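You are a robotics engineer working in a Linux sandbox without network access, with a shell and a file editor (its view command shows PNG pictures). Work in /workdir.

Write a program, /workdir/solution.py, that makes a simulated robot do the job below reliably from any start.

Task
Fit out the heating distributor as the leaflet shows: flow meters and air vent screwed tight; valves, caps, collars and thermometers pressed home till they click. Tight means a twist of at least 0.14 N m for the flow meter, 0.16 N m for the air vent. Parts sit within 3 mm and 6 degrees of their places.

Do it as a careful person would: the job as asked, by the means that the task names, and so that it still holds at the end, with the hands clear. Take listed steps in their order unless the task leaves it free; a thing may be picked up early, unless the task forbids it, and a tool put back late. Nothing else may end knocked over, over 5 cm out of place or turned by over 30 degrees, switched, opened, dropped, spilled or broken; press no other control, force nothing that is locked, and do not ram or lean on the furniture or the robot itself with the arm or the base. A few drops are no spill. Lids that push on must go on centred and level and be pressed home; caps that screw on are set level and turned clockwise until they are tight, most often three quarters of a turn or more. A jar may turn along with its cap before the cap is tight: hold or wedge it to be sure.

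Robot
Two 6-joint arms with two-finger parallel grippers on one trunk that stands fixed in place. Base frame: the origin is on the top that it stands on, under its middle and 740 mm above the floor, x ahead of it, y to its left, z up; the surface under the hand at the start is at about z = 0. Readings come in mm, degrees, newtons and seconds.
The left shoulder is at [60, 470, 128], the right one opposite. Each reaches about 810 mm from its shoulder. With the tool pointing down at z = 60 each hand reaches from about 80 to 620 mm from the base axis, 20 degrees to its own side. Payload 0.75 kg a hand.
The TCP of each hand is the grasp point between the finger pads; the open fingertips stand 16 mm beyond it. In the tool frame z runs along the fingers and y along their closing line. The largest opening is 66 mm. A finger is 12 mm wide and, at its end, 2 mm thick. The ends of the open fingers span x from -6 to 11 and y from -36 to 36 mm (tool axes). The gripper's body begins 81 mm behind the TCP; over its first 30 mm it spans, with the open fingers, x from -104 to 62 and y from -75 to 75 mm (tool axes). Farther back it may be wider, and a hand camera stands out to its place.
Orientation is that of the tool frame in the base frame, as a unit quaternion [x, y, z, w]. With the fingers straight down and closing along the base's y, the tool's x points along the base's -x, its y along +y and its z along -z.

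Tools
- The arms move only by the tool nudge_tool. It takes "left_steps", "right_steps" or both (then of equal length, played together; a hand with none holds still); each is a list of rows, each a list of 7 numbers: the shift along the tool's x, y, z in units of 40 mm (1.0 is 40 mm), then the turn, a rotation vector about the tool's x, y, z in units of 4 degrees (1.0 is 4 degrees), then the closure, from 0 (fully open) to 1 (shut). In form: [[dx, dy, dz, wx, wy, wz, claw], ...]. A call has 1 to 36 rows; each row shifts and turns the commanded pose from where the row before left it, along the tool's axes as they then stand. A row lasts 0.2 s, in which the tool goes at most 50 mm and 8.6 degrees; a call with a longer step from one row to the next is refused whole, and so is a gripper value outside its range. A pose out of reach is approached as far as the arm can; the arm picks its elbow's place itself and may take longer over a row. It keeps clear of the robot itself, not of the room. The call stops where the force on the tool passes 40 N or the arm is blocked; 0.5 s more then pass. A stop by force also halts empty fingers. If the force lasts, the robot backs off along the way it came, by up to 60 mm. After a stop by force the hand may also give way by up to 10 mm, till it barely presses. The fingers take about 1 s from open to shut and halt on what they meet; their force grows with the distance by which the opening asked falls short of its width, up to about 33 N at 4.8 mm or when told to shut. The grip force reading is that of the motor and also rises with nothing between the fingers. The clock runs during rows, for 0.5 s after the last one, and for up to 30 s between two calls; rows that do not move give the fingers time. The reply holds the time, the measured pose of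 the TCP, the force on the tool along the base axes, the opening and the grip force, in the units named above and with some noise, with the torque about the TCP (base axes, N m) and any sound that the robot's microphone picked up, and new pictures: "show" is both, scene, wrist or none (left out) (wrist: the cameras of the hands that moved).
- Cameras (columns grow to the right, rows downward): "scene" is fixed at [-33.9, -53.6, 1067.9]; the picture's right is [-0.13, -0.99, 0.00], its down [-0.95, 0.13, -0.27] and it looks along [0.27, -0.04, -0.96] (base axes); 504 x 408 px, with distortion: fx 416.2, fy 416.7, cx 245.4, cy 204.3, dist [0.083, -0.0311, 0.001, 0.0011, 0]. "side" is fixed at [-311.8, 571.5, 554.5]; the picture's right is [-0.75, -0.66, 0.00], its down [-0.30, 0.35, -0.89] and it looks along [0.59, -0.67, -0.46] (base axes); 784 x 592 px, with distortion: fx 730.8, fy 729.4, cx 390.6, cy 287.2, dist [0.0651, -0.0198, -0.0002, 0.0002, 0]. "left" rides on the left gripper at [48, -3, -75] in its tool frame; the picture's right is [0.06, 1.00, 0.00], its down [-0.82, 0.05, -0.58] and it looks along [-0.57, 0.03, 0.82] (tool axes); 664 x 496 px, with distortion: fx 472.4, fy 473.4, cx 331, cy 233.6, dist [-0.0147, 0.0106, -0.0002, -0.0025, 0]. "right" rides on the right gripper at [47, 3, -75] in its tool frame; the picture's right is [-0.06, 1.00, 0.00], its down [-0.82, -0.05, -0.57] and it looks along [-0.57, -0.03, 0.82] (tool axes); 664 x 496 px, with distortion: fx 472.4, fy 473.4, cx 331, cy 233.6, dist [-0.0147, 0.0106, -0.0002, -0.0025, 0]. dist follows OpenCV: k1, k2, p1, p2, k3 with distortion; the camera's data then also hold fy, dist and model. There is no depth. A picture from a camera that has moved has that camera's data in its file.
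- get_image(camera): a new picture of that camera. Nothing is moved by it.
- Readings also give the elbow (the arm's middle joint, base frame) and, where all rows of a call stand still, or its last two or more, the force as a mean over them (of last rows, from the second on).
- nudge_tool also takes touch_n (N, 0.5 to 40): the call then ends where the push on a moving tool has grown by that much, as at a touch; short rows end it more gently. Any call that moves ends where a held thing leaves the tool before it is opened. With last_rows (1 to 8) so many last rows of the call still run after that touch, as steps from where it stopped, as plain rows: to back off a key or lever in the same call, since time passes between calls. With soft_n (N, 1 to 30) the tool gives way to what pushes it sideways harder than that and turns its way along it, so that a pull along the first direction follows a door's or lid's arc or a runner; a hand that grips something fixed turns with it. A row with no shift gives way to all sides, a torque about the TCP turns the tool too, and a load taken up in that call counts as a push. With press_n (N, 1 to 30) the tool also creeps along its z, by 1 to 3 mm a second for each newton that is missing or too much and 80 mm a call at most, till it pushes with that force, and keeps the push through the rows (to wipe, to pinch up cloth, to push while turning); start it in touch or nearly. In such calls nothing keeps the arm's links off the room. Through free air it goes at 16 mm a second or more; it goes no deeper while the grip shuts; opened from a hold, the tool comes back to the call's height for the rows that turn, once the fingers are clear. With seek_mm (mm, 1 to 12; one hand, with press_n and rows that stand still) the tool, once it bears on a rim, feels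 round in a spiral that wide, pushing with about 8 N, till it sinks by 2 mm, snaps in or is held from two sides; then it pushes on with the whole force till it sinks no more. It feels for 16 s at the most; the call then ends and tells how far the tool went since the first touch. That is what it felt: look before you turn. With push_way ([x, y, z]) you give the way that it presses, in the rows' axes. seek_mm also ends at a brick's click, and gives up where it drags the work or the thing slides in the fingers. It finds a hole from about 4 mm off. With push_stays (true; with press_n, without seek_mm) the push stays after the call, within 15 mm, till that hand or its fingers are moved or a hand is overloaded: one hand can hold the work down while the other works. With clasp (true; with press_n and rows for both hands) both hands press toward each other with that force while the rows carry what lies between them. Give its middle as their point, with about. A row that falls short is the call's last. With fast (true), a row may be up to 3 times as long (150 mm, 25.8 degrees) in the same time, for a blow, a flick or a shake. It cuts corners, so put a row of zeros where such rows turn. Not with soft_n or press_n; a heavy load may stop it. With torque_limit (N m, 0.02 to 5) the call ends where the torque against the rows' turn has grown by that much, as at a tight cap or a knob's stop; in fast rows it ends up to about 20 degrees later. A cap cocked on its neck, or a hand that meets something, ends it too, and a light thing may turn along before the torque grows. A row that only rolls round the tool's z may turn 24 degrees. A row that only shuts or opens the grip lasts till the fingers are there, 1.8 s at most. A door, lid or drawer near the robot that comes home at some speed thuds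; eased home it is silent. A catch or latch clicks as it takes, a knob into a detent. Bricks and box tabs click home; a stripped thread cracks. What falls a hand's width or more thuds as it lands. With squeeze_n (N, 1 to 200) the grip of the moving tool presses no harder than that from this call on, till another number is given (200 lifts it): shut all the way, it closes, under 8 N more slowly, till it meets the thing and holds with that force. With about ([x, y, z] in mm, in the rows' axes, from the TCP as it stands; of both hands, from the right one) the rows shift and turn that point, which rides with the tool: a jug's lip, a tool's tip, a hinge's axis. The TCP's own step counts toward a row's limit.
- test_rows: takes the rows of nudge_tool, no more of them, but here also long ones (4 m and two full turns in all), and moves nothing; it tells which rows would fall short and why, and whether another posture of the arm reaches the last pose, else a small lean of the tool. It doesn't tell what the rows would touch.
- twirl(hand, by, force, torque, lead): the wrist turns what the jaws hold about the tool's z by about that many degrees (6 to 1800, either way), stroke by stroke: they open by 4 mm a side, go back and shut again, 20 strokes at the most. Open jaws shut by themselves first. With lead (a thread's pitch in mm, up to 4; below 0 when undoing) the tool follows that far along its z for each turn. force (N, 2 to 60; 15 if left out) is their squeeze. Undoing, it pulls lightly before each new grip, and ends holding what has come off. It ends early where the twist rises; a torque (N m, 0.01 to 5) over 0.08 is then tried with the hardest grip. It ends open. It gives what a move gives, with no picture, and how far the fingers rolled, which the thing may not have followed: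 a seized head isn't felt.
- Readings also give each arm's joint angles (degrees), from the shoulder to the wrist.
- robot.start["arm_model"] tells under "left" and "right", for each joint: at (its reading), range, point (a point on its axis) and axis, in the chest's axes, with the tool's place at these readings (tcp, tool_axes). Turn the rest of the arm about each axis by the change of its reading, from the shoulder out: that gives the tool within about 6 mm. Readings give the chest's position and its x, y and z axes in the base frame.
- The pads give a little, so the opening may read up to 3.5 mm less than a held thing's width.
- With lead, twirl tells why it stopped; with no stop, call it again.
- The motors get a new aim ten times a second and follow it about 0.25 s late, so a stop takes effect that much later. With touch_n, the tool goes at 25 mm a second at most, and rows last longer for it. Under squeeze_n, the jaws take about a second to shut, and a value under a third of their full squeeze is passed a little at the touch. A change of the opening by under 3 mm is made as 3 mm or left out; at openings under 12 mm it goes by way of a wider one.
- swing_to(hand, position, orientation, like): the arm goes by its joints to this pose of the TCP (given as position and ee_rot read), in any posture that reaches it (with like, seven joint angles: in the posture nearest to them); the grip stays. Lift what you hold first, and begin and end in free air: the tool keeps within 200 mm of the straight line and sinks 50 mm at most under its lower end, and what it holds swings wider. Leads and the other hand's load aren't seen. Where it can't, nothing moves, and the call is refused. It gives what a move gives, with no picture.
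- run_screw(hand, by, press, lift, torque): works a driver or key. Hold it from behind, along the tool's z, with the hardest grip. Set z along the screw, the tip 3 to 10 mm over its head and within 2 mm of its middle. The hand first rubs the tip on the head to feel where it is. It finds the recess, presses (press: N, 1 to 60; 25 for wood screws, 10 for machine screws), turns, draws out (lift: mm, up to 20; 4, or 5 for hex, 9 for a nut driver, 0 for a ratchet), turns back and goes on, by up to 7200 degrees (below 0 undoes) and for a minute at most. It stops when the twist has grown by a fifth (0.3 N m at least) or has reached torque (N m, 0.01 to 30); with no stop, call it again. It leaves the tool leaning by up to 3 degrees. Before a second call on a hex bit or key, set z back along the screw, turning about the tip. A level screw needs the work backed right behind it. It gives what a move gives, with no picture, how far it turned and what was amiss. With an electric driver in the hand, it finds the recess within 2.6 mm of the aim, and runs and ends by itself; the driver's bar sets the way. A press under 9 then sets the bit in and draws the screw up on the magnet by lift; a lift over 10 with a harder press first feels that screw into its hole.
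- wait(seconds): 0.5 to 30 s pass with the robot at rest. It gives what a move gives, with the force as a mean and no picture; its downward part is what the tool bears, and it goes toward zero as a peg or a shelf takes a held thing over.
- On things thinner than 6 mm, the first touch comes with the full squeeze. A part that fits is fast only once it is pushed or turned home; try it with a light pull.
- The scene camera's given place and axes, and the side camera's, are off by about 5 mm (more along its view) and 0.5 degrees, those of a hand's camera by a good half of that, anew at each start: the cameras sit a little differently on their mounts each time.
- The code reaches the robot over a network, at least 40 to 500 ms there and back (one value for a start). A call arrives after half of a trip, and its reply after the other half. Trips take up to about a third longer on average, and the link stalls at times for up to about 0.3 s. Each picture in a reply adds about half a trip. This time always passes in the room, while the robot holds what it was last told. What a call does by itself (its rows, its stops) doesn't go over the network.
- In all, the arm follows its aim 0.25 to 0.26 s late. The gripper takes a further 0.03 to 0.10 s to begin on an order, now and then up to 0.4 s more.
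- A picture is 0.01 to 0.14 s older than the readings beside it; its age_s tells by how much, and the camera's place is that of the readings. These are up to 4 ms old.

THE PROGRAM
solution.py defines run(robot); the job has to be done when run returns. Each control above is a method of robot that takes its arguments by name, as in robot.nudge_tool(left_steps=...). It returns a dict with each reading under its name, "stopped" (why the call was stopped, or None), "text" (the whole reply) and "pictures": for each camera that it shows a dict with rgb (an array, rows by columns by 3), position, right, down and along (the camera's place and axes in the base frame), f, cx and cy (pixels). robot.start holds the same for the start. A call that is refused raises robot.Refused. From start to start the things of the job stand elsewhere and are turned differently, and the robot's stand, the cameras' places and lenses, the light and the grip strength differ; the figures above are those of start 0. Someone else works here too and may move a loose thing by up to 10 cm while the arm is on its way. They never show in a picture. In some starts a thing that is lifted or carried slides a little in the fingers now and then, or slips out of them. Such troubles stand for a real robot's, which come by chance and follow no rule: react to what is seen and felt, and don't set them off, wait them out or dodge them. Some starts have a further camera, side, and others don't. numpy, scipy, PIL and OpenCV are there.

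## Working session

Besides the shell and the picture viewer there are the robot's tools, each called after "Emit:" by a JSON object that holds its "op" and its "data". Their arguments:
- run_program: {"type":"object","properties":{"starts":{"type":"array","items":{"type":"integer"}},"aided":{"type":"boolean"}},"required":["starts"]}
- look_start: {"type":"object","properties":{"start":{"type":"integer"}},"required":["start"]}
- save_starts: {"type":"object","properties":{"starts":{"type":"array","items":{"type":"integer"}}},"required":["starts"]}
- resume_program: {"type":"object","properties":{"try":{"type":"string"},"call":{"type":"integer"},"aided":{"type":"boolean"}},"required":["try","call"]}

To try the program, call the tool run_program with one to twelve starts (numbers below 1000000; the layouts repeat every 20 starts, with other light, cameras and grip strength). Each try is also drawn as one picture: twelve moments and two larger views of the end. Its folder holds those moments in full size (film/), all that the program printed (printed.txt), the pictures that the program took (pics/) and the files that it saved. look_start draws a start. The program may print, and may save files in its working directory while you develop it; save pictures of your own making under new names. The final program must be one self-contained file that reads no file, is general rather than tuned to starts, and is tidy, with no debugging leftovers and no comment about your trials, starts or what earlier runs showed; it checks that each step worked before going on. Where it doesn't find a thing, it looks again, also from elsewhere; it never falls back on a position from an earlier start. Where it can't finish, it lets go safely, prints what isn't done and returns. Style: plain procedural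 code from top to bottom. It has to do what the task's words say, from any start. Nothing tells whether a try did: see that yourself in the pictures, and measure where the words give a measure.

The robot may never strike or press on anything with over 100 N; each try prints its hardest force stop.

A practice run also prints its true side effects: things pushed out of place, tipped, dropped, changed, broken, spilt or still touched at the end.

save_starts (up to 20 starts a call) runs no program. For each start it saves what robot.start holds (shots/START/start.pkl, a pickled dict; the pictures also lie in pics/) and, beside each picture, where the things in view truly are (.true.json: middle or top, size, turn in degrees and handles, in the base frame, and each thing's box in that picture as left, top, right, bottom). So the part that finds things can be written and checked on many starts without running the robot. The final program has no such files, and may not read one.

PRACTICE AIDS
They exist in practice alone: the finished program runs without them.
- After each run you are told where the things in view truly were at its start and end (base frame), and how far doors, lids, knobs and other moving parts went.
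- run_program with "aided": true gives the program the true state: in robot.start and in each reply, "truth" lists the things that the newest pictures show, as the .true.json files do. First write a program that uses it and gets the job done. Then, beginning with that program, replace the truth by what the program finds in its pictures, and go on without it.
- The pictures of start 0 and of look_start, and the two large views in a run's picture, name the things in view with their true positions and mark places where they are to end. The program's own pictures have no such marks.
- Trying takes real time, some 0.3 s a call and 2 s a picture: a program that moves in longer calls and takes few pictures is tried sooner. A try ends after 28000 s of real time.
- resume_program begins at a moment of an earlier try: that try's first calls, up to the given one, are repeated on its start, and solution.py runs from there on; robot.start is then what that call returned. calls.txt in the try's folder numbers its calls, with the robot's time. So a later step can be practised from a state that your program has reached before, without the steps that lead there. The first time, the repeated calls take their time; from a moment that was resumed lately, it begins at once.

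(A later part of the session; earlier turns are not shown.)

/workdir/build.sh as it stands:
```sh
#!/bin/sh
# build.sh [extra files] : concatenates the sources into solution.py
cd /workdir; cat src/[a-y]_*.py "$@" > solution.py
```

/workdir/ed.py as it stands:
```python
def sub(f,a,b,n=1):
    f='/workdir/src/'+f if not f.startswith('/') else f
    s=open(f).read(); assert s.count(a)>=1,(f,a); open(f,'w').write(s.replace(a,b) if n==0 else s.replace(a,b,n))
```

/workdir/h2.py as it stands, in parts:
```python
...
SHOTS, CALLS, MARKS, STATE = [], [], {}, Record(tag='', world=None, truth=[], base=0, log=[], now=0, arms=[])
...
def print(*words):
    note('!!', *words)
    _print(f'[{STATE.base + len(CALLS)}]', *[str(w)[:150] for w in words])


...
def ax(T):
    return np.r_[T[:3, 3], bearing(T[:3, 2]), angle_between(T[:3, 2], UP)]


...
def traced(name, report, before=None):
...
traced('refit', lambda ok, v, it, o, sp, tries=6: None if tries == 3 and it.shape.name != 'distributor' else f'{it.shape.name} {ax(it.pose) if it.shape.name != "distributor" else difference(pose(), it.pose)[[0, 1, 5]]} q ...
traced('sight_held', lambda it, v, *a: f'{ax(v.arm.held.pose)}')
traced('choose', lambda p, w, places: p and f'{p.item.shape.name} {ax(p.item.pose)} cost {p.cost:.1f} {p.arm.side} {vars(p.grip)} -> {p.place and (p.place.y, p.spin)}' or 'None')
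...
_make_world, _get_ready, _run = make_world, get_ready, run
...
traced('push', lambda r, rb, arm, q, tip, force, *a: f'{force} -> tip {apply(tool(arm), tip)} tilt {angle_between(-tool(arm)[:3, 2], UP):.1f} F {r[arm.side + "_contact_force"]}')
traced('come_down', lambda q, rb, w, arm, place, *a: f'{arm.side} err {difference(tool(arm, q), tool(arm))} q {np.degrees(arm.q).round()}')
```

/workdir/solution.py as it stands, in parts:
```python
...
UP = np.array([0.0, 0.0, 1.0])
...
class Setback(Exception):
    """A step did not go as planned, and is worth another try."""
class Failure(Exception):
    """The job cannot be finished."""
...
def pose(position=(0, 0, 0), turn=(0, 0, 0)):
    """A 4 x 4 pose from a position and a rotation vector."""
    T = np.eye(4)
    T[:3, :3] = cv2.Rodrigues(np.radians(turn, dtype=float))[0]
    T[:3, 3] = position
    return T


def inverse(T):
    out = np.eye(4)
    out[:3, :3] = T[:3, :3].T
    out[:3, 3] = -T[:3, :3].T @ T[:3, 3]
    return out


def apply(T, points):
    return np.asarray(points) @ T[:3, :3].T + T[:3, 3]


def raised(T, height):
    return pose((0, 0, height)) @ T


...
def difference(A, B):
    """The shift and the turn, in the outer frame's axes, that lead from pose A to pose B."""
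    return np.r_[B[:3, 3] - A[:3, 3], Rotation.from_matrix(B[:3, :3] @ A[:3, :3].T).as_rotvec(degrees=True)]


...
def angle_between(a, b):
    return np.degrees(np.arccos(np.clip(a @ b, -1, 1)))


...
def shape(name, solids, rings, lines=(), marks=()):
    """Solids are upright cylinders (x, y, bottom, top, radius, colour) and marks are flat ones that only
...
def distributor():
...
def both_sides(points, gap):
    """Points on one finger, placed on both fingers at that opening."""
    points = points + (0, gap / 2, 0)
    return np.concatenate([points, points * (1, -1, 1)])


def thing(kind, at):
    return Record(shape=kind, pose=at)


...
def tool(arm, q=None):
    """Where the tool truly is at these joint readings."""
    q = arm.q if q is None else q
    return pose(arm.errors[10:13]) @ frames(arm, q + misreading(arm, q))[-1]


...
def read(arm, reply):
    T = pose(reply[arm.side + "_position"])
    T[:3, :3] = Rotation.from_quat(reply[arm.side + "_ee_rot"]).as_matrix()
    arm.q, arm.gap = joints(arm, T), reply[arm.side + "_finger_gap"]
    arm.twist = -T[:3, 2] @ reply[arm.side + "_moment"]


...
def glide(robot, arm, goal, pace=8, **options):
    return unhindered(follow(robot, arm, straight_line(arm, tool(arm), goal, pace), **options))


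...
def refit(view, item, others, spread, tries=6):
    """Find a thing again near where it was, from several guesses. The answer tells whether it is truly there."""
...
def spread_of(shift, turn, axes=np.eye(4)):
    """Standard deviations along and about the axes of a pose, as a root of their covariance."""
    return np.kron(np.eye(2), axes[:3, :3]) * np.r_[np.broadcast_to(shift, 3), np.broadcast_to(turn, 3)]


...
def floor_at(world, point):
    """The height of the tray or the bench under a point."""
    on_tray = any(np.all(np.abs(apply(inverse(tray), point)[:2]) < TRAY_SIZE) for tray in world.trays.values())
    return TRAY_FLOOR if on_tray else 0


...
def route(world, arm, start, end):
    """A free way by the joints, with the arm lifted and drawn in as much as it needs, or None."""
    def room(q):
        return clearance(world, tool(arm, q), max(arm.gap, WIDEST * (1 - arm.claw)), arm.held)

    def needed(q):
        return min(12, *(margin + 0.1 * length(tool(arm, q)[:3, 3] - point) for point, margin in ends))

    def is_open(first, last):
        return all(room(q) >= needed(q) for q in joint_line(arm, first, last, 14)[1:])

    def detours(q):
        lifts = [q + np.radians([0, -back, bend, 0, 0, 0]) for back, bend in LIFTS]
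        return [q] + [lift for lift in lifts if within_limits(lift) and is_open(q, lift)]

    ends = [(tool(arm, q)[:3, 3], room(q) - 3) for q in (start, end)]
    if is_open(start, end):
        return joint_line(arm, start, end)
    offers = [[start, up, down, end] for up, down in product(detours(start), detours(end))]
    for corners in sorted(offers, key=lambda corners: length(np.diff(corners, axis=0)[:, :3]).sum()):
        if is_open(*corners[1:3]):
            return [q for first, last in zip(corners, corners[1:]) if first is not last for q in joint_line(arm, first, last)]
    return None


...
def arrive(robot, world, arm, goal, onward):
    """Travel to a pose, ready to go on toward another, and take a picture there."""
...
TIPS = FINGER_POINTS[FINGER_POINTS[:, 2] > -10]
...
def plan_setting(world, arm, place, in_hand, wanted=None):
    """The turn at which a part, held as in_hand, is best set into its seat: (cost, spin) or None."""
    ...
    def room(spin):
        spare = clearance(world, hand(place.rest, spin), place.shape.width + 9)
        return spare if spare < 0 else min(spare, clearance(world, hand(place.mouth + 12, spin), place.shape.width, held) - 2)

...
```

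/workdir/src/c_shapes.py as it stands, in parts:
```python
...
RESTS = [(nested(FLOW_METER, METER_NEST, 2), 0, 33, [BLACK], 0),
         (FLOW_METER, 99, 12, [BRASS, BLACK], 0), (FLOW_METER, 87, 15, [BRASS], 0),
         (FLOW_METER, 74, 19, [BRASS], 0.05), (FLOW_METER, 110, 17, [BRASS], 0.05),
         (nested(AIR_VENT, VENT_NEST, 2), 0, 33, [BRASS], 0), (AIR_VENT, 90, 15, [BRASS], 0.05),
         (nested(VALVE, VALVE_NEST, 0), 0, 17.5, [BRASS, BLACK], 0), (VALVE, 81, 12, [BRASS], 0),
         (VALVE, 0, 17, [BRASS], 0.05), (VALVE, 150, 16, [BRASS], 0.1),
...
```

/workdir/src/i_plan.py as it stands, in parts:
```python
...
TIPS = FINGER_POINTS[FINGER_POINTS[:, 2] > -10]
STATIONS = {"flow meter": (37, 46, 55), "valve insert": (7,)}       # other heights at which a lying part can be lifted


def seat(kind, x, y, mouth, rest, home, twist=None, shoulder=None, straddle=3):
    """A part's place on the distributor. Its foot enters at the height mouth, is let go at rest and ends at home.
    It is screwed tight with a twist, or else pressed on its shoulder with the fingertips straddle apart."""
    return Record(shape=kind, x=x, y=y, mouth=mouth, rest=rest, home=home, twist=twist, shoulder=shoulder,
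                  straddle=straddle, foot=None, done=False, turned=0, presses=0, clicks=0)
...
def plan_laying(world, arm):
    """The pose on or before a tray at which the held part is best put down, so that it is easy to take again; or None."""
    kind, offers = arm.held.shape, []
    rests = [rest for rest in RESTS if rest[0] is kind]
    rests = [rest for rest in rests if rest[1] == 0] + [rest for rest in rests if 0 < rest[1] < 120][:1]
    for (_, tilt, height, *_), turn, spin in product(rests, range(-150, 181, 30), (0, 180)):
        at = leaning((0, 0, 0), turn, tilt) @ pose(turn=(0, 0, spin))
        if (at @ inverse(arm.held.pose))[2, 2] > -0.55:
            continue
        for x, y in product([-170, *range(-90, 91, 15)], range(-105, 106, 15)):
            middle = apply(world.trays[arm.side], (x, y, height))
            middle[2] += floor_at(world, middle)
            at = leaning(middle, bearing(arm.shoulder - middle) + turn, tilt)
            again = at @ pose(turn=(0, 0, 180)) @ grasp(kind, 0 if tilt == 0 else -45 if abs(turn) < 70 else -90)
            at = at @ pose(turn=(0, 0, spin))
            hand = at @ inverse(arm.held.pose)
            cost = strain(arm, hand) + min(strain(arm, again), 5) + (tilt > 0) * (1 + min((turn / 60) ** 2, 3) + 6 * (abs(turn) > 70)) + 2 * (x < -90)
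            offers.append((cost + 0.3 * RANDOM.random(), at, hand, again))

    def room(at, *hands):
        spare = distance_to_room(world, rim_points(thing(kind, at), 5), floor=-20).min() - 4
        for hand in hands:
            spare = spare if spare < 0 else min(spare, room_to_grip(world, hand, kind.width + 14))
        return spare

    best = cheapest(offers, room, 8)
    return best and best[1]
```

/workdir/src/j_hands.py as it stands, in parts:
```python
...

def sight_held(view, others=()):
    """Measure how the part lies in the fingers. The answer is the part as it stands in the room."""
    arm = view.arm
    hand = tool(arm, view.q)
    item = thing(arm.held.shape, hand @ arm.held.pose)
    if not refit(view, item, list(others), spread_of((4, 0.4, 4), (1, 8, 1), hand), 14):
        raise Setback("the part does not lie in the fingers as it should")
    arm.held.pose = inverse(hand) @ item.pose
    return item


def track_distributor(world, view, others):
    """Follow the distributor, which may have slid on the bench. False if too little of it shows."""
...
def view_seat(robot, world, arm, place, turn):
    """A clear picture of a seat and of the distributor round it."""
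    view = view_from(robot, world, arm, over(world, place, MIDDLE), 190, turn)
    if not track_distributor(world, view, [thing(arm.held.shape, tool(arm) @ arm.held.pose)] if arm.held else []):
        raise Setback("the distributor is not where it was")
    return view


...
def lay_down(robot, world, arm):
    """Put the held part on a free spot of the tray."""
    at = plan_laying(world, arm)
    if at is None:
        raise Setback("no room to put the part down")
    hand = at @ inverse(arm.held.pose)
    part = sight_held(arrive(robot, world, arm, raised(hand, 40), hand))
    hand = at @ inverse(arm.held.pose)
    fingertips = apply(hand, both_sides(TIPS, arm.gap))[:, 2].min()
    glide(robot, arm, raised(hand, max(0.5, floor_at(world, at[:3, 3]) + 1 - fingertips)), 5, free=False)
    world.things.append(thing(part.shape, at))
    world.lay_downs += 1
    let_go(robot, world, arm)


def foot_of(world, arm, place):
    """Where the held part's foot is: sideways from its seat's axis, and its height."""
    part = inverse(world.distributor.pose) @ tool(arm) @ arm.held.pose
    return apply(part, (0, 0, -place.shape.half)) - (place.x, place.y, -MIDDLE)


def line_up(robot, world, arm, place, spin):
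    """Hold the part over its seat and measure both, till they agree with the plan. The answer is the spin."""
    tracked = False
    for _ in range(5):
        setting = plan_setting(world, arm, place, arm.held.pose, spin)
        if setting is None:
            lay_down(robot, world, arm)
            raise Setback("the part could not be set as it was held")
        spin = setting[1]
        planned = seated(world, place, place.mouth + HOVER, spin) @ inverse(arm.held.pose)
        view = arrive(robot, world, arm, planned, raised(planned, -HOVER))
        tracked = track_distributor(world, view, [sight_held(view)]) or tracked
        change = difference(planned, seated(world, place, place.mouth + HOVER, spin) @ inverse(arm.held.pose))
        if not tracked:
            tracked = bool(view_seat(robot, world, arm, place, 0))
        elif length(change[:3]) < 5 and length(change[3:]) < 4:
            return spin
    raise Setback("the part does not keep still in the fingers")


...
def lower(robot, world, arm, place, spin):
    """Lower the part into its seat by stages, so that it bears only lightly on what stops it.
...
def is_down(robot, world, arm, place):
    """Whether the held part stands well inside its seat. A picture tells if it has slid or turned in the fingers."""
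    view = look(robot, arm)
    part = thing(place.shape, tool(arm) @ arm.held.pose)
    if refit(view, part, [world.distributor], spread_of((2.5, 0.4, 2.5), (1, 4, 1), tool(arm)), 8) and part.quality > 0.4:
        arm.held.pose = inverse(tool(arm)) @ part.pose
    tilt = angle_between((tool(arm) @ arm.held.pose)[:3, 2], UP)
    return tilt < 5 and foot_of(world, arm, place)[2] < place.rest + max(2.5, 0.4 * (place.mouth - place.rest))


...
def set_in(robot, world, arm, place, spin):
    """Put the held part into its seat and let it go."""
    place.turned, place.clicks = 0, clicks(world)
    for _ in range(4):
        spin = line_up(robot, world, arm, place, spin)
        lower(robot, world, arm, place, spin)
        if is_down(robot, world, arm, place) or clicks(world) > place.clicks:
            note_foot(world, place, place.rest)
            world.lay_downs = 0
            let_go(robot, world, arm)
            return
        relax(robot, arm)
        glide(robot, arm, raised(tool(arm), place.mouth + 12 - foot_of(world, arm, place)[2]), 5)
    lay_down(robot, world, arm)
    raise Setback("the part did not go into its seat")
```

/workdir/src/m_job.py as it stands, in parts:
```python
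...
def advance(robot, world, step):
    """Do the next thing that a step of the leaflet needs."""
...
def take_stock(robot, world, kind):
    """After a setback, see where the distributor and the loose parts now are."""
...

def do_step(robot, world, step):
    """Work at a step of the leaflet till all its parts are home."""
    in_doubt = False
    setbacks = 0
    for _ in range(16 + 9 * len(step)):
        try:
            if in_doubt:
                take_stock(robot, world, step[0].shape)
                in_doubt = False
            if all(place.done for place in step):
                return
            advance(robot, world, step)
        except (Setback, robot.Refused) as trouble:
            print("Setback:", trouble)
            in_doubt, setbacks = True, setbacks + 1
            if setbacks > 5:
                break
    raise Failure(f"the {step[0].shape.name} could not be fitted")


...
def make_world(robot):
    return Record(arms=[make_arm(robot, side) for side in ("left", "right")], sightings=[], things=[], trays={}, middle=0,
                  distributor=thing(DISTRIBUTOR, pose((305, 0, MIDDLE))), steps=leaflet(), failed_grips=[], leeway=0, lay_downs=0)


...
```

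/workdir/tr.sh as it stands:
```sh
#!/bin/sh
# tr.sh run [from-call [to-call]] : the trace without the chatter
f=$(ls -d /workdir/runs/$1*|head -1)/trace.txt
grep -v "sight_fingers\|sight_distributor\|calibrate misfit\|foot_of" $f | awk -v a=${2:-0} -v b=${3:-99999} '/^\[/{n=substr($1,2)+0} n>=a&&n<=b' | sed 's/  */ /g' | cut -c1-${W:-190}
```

```bash
cd /workdir; cat > e1.py <<'EOF'
from ed import sub
sub('j_hands.py', '''def sight_held(view, others=()):
    """Measure how the part lies in the fingers. The answer is the part as it stands in the room."""
    arm = view.arm
    hand = tool(arm, view.q)
    item = thing(arm.held.shape, hand @ arm.held.pose)
    if not refit(view, item, list(others), spread_of((4, 0.4, 4), (1, 8, 1), hand), 14):
        raise Setback("the part does not lie in the fingers as it should")
    arm.held.pose = inverse(hand) @ item.pose
    return item
''', '''def carried(arm):
    """The held part as it stands in the room."""
    return thing(arm.held.shape, tool(arm) @ arm.held.pose)


def sight_held(view):
    """Measure how the part lies in the fingers: square to the pads, or else askew. False if it does not show."""
    arm = view.arm
    square, askew = carried(arm), carried(arm)
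    part = square if refit(view, square, [], spread_of((4, 0.4, 4), (1, 8, 1), tool(arm)), 14) else None
    if square.quality < 0.45 and refit(view, askew, [], spread_of((5, 1, 5), (9, 12, 9), tool(arm)), 24):
        part = askew if askew.quality > square.quality + 0.1 else part
    if part:
        arm.held.pose = inverse(tool(arm)) @ part.pose
    return bool(part)
''')
sub('j_hands.py', "[thing(arm.held.shape, tool(arm) @ arm.held.pose)] if arm.held else []", "[carried(arm)] if arm.held else []")
sub('j_hands.py', '''    part = sight_held(arrive(robot, world, arm, raised(hand, 40), hand))
    hand = at @ inverse(arm.held.pose)
    fingertips = apply(hand, both_sides(TIPS, arm.gap))[:, 2].min()
    glide(robot, arm, raised(hand, max(0.5, floor_at(world, at[:3, 3]) + 1 - fingertips)), 5, free=False)
    world.things.append(thing(part.shape, at))
''', '''    spare = 0.5 if sight_held(arrive(robot, world, arm, raised(hand, 40), hand)) else 4
    hand = at @ inverse(arm.held.pose)
    fingertips = apply(hand, both_sides(TIPS, arm.gap))[:, 2].min()
    glide(robot, arm, raised(hand, max(spare, floor_at(world, at[:3, 3]) + 1 - fingertips)), 5, free=False)
    world.things.append(thing(arm.held.shape, at))
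''')
sub('j_hands.py', '''    """Hold the part over its seat and measure both, till they agree with the plan. The answer is the spin."""
    tracked = False
    for _ in range(5):
        setting = plan_setting(world, arm, place, arm.held.pose, spin)
        if setting is None:
            lay_down(robot, world, arm)
            raise Setback("the part could not be set as it was held")
''', '''    """Hold the part over its seat and measure both, till they agree with the plan. The answer is the spin,
    or None if the part cannot be set as it is held."""
    tracked = False
    for _ in range(5):
        setting = plan_setting(world, arm, place, arm.held.pose, spin)
        if setting is None:
            break
''')
sub('j_hands.py', '''        tracked = track_distributor(world, view, [sight_held(view)]) or tracked
''', '''        if not sight_held(view):
            break
        tracked = track_distributor(world, view, [carried(arm)]) or tracked
''')
sub('j_hands.py', '''    raise Setback("the part does not keep still in the fingers")
''', '''    return None
''')
sub('j_hands.py', '''    part = thing(place.shape, tool(arm) @ arm.held.pose)
    if refit(view, part, [world''', '''    part = carried(arm)
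    if refit(view, part, [world''')
sub('j_hands.py', '''angle_between((tool(arm) @ arm.held.pose)[:3, 2], UP)''', '''angle_between(carried(arm).pose[:3, 2], UP)''')
sub('j_hands.py', '''    part = inverse(world.distributor.pose) @ tool(arm) @ arm.held.pose
''', '''    part = inverse(world.distributor.pose) @ carried(arm).pose
''')
sub('j_hands.py', '''        spin = line_up(robot, world, arm, place, spin)
        lower(''', '''        spin = line_up(robot, world, arm, place, spin)
        if spin is None:
            break
        lower(''')
sub('j_hands.py', '''raise Setback("the part did not go into its seat")''', '''raise Setback(f"the {place.shape.name} did not go into its seat")''')
sub('m_job.py', '''def do_step(robot, world, step):
    """Work at a step of the leaflet till all its parts are home."""
    in_doubt = False
    setbacks = 0
    for _ in range(16 + 9 * len(step)):
        try:
            if in_doubt:
                take_stock(robot, world, step[0].shape)
                in_doubt = False
            if all(place.done for place in step):
                return
            advance(robot, world, step)
        except (Setback, robot.Refused) as trouble:
            print("Setback:", trouble)
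            in_doubt, setbacks = True, setbacks + 1
            if setbacks > 5:
                break
    raise Failure(f"the {step[0].shape.name} could not be fitted")
''', '''def fit_part(robot, world, step):
    """Work at a step of the leaflet till one more of its parts is home."""
    home = sum(place.done for place in step)
    in_doubt, setbacks = False, 0
    for _ in range(30):
        try:
            if in_doubt:
                take_stock(robot, world, step[0].shape)
                in_doubt = False
            advance(robot, world, step)
        except (Setback, robot.Refused) as trouble:
            print("Setback:", trouble)
            in_doubt, setbacks = True, setbacks + 1
        if sum(place.done for place in step) > home:
            return
        if setbacks > 9:
            break
    raise Failure(f"the {step[0].shape.name} could not be fitted")
''')
sub('m_job.py', '''            do_step(robot, world, step)
''', '''            for _ in step:
                fit_part(robot, world, step)
''')
s=open('h2.py').read()
s=s.replace("""traced('come_down', lambda q, rb, w, arm, place, *a: f'{arm.side} err {difference(tool(arm, q), tool(arm))} q {np.degrees(arm.q).round()}')""","""traced('come_down', lambda q, rb, w, arm, place, *a: f'{arm.side} q {np.degrees(arm.q).round()}')""")
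s=s.replace("lambda it, v, *a: f'{ax(v.arm.held.pose)}')","lambda ok, v, *a: f'{ok} {ax(v.arm.held.pose)}')")
open('h2.py','w').write(s)
EOF
python3 e1.py; ./build.sh h2.py; python3 -c "import ast;ast.parse(open('solution.py').read())"; echo "020_start14 349" > resume.txt; cat > x8.py <<'EOF'


def experiment(robot):
    world = make_world(robot)
    step = world.steps[3]
    fit_part(robot, world, step)
EOF
./build.sh h2.py x8.py
```

```text
(no output)
```

Emit:
{"op": "resume_program", "data": {"try": "020_start14", "call": 349, "aided": true}}

```text
start 14: the program ran to its end; ended at 1194 s after 0 calls; force stops 0; side effects: none; picture: runs/021_start14/film.png
truly, at the start (base frame, mm): heating distributor middle [294.0, -9.0, 47.0], turned -88.0 degrees; valve insert middle [336.0, 402.0, 21.0], turned -92.0 degrees; valve cap middle [266.0, 404.0, 18.0], turned -92.0 degrees; flow meter middle [330.0, -237.0, 37.0], turned -90.0 degrees; locking collar middle [232.0, -233.0, 10.0], turned 12.0 degrees; valve insert middle [375.0, 240.0, 15.0], turned -73.0 degrees; valve cap middle [273.0, 265.0, 18.0], turned 82.0 degrees; flow meter middle [307.0, -287.0, 16.0], turned -154.0 degrees; locking collar middle [255.0, -293.0, 10.0], turned -43.0 degrees; valve insert middle [227.0, 217.0, 15.0], turned 119.0 degrees; valve cap middle [374.0, 268.0, 18.0], turned 91.0 degrees; flow meter middle [330.0, -393.0, 37.0], turned -90.0 degrees; locking collar middle [260.0, -393.0, 10.0], turned -90.0 degrees; air vent middle [400.0, -393.0, 37.0], turned -90.0 degrees; red thermometer middle [400.0, -237.0, 23.0], turned -90.0 degrees; blue thermometer middle [404.0, 322.0, 23.0], turned -92.0 degrees
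truly, at the end (base frame, mm): heating distributor middle [295.0, -10.0, 47.0], turned -89.0 degrees; valve insert middle [336.0, 402.0, 21.0], turned -92.0 degrees; valve cap middle [266.0, 404.0, 18.0], turned -92.0 degrees; flow meter middle [336.0, -71.0, 105.0], turned -83.0 degrees; locking collar middle [335.0, -15.0, 96.0], turned 70.0 degrees; valve insert middle [375.0, 240.0, 15.0], turned -73.0 degrees; valve cap middle [273.0, 265.0, 18.0], turned 82.0 degrees; flow meter middle [334.0, 41.0, 105.0], turned -157.0 degrees; locking collar middle [336.0, -71.0, 96.0], turned 8.0 degrees; valve insert middle [227.0, 217.0, 15.0], turned 119.0 degrees; valve cap middle [374.0, 268.0, 18.0], turned 91.0 degrees; flow meter middle [335.0, -15.0, 105.0], turned -89.0 degrees; locking collar middle [334.0, 41.0, 96.0], turned 37.0 degrees; air vent middle [337.0, -127.0, 105.0], turned -43.0 degrees; red thermometer middle [399.0, -237.0, 23.0], turned -90.0 degrees; blue thermometer middle [404.0, 322.0, 23.0], turned -92.0 degrees
Traceback (most recent call last):
  File "solution.py", line 2002, in run
    globals().get('experiment', _run)(robot)
    ~~~~~~~~~~~~~~~~~~~~~~~~~~~~~~~~~^^^^^^^
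  File "solution.py", line 2018, in experiment
    world = make_world(robot)
  File "solution.py", line 1986, in make_world
    STATE.world = _make_world(robot)
                  ~~~~~~~~~~~^^^^^^^
  File "solution.py", line 1846, in make_world
    return Record(arms=[make_arm(robot, side) for side in ("left", "right")], sightings=[], things=[], trays={}, middle=0,
                        ~~~~~~~~^^^^^^^^^^^^^
  File "solution.py", line 263, in make_arm
    picture = robot.start["pictures"][side]
              ~~~~~~~~~~~~~~~~~~~~~~~^^^^^^
KeyError: 'left'
calls 0 sim 0 wall 0 cpu 1
```

```bash
cd /workdir; python3 - <<'EOF'
s=open('h2.py').read()
s=s.replace("""    STATE.world = _make_world(robot)
    if robot.start['time_s'] > 0:
""","""    if robot.start['time_s'] == 0:
        STATE.world = _make_world(robot)
    else:
""")
open('h2.py','w').write(s)
EOF
./build.sh h2.py x8.py
```

```text
(no output)
```

Emit:
{"op": "resume_program", "data": {"try": "020_start14", "call": 349, "aided": true}}

```text
start 14: the program ran to its end; ended at 1336 s after 36 calls; force stops 0; side effects: none; picture: runs/022_start14/film.png
truly, at the start (base frame, mm): heating distributor middle [294.0, -9.0, 47.0], turned -88.0 degrees; valve insert middle [336.0, 402.0, 21.0], turned -92.0 degrees; valve cap middle [266.0, 404.0, 18.0], turned -92.0 degrees; flow meter middle [330.0, -237.0, 37.0], turned -90.0 degrees; locking collar middle [232.0, -233.0, 10.0], turned 12.0 degrees; valve insert middle [375.0, 240.0, 15.0], turned -73.0 degrees; valve cap middle [273.0, 265.0, 18.0], turned 82.0 degrees; flow meter middle [307.0, -287.0, 16.0], turned -154.0 degrees; locking collar middle [255.0, -293.0, 10.0], turned -43.0 degrees; valve insert middle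 [227.0, 217.0, 15.0], turned 119.0 degrees; valve cap middle [374.0, 268.0, 18.0], turned 91.0 degrees; flow meter middle [330.0, -393.0, 37.0], turned -90.0 degrees; locking collar middle [260.0, -393.0, 10.0], turned -90.0 degrees; air vent middle [400.0, -393.0, 37.0], turned -90.0 degrees; red thermometer middle [400.0, -237.0, 23.0], turned -90.0 degrees; blue thermometer middle [404.0, 322.0, 23.0], turned -92.0 degrees
truly, at the end (base frame, mm): heating distributor middle [295.0, -10.0, 47.0], turned -89.0 degrees; valve insert middle [336.0, 402.0, 21.0], turned -92.0 degrees; valve cap middle [266.0, 404.0, 18.0], turned -92.0 degrees; flow meter middle [336.0, -71.0, 105.0], turned -83.0 degrees; locking collar middle [335.0, -15.0, 96.0], turned 70.0 degrees; valve insert middle [375.0, 240.0, 16.0], turned -73.0 degrees; valve cap middle [273.0, 265.0, 18.0], turned 82.0 degrees; flow meter middle [334.0, 41.0, 105.0], turned -157.0 degrees; locking collar middle [336.0, -71.0, 96.0], turned 8.0 degrees; valve insert middle [256.0, -73.0, 89.0], turned 127.0 degrees; valve cap middle [374.0, 268.0, 18.0], turned 91.0 degrees; flow meter middle [335.0, -15.0, 105.0], turned -89.0 degrees; locking collar middle [334.0, 41.0, 96.0], turned 37.0 degrees; air vent middle [337.0, -127.0, 105.0], turned -43.0 degrees; red thermometer middle [399.0, -237.0, 23.0], turned -90.0 degrees; blue thermometer middle [404.0, 322.0, 23.0], turned -92.0 degrees
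calls 36 sim 1336 wall 186 cpu 31
```

```bash
cd /workdir; W=170 ./tr.sh 022_start14 | grep -v "^ " | grep -v "push\|relax"
```

```text
[349 0s] ## mark 349 valve insert
[349 0s] choose valve insert [225.6 221.3 15.7 -71.8 81.3] cost 2.0 left {'lean': 90, 'spin': -12, 'station': None, 'lift': 0, 'width': np.float64(22.9), 'gap': np.float6
[350 1201s] choose valve insert [225.6 220.6 15.8 -71.8 81.3] cost 2.0 left {'lean': 90, 'spin': -12, 'station': None, 'lift': 0, 'width': np.float64(22.9), 'gap': np.flo
[351 1210s] refit valve insert [225.9 221.2 15.7 -72.0 81.1] q 0.65 c 0.80 true valve i [227.0, 217.0, 15.0] 81
[355 1218s] take gap 23.4 held [10.2 0.0 9.7 179.8 89.7]
[355 1218s] plan_laying [362.1 374.2 16.0 132.4 81.0]
[357 1230s] refit valve insert [359.6 373.6 64.3 131.8 104.2] q 0.23 c 0.54 true valve i [364.0, 364.0, 59.0] 85
[357 1230s] refit valve insert [359.6 371.1 58.8 121.0 85.3] q 0.60 c 0.59 true valve i [364.0, 364.0, 59.0] 85
[357 1230s] sight_held True [9.5 1.2 9.5 -169.3 85.8]
[361 1240s] ## mark 361 valve insert
[361 1240s] choose valve insert [362.1 374.2 16.0 132.4 81.0] cost 1.4 left {'lean': 35, 'spin': 0, 'station': None, 'lift': 0, 'width': np.float64(22.9), 'gap': np.float
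[362 1248s] choose valve insert [363.8 376.3 15.1 130.1 81.1] cost 1.7 left {'lean': 40, 'spin': 0, 'station': None, 'lift': 0, 'width': np.float64(22.9), 'gap': np.float
[363 1263s] refit valve insert [364.0 376.3 14.2 130.3 80.4] q 0.53 c 0.82 true valve i [369.0, 369.0, 15.0] 81
[367 1272s] take gap 22.1 held [13.3 0.0 18.6 -179.3 140.1]
[369 1286s] refit valve insert [258.7 -64.8 135.9 -56.6 0.5] q 0.61 c 0.65 true valve i [253.0, -70.0, 135.0] 1
[369 1286s] sight_held True [13.9 -0.0 18.0 179.3 139.6]
[369 1286s] refit distributor [300.5 -11.4 1.9] q 0.46 c 0.92 
[370 1289s] swaying 2
[374 1300s] refit valve insert [261.5 -68.4 91.3 -76.6 2.4] q 0.62 c 0.62 true valve i [256.0, -73.0, 90.0] 3
[374 1300s] is_down valve insert True foot [-1.0 1.0 74.3] rest 74 q [-65.0 35.0 77.0 -29.0 31.0 38.0] true valve i [256.0, -73.0, 90.0] 3
[377 1306s] ## mark 377 valve insert
[379 1322s] refit distributor [299.9 -10.9 1.9] q 0.47 c 0.88 
[379 1322s] refit valve insert [261.6 -68.3 91.0 169.9 0.9] q 0.62 c 0.88 true valve i [256.0, -73.0, 90.0] 0
[379 1322s] sight_seated True foot 74.0
[381 1328s] come_down right q [63.0 25.0 81.0 -2.0 66.0 1.0]
[383 1332s] * snap 
```

```bash
cd /workdir; cat > e1.py <<'EOF'
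from ed import sub
sub('i_plan.py', '''STATIONS = {"flow meter": (37, 46, 55), "valve insert": (7,)}       # other heights at which a lying part can be lifted
''', '''STATIONS = {"flow meter": (37, 46, 55), "valve insert": (7,)}       # other heights at which a lying part can be lifted

# The ways in which each part can be put down: its tilt, and the height of its middle.
LAYINGS = {"flow meter": [(99, 12)], "air vent": [(90, 15)], "collar": [(0, 6), (90, 17)],
           "valve insert": [(0, 17), (81, 12)], "cap": [(0, 13.5), (90, 16)],
           "red thermometer": [(56, 12), (90, 18)], "blue thermometer": [(56, 12), (90, 18)]}
''')
sub('i_plan.py', '''    rests = [rest for rest in RESTS if rest[0] is kind]
    rests = [rest for rest in rests if rest[1] == 0] + [rest for rest in rests if 0 < rest[1] < 120][:1]
    for (_, tilt, height, *_), turn, spin in product(rests, range(-150, 181, 30), (0, 180)):
''', '''    for (tilt, height), turn, spin in product(LAYINGS[kind.name], range(-150, 181, 30), (0, 180)):
''')
EOF
python3 e1.py; ./build.sh h2.py; rm -rf runs/00* runs/01[0-8]*; free -m
```

```text
               total        used        free      shared  buff/cache   available
Mem:            3984         229        3847          13          63        3755
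Swap:              0           0           0
```

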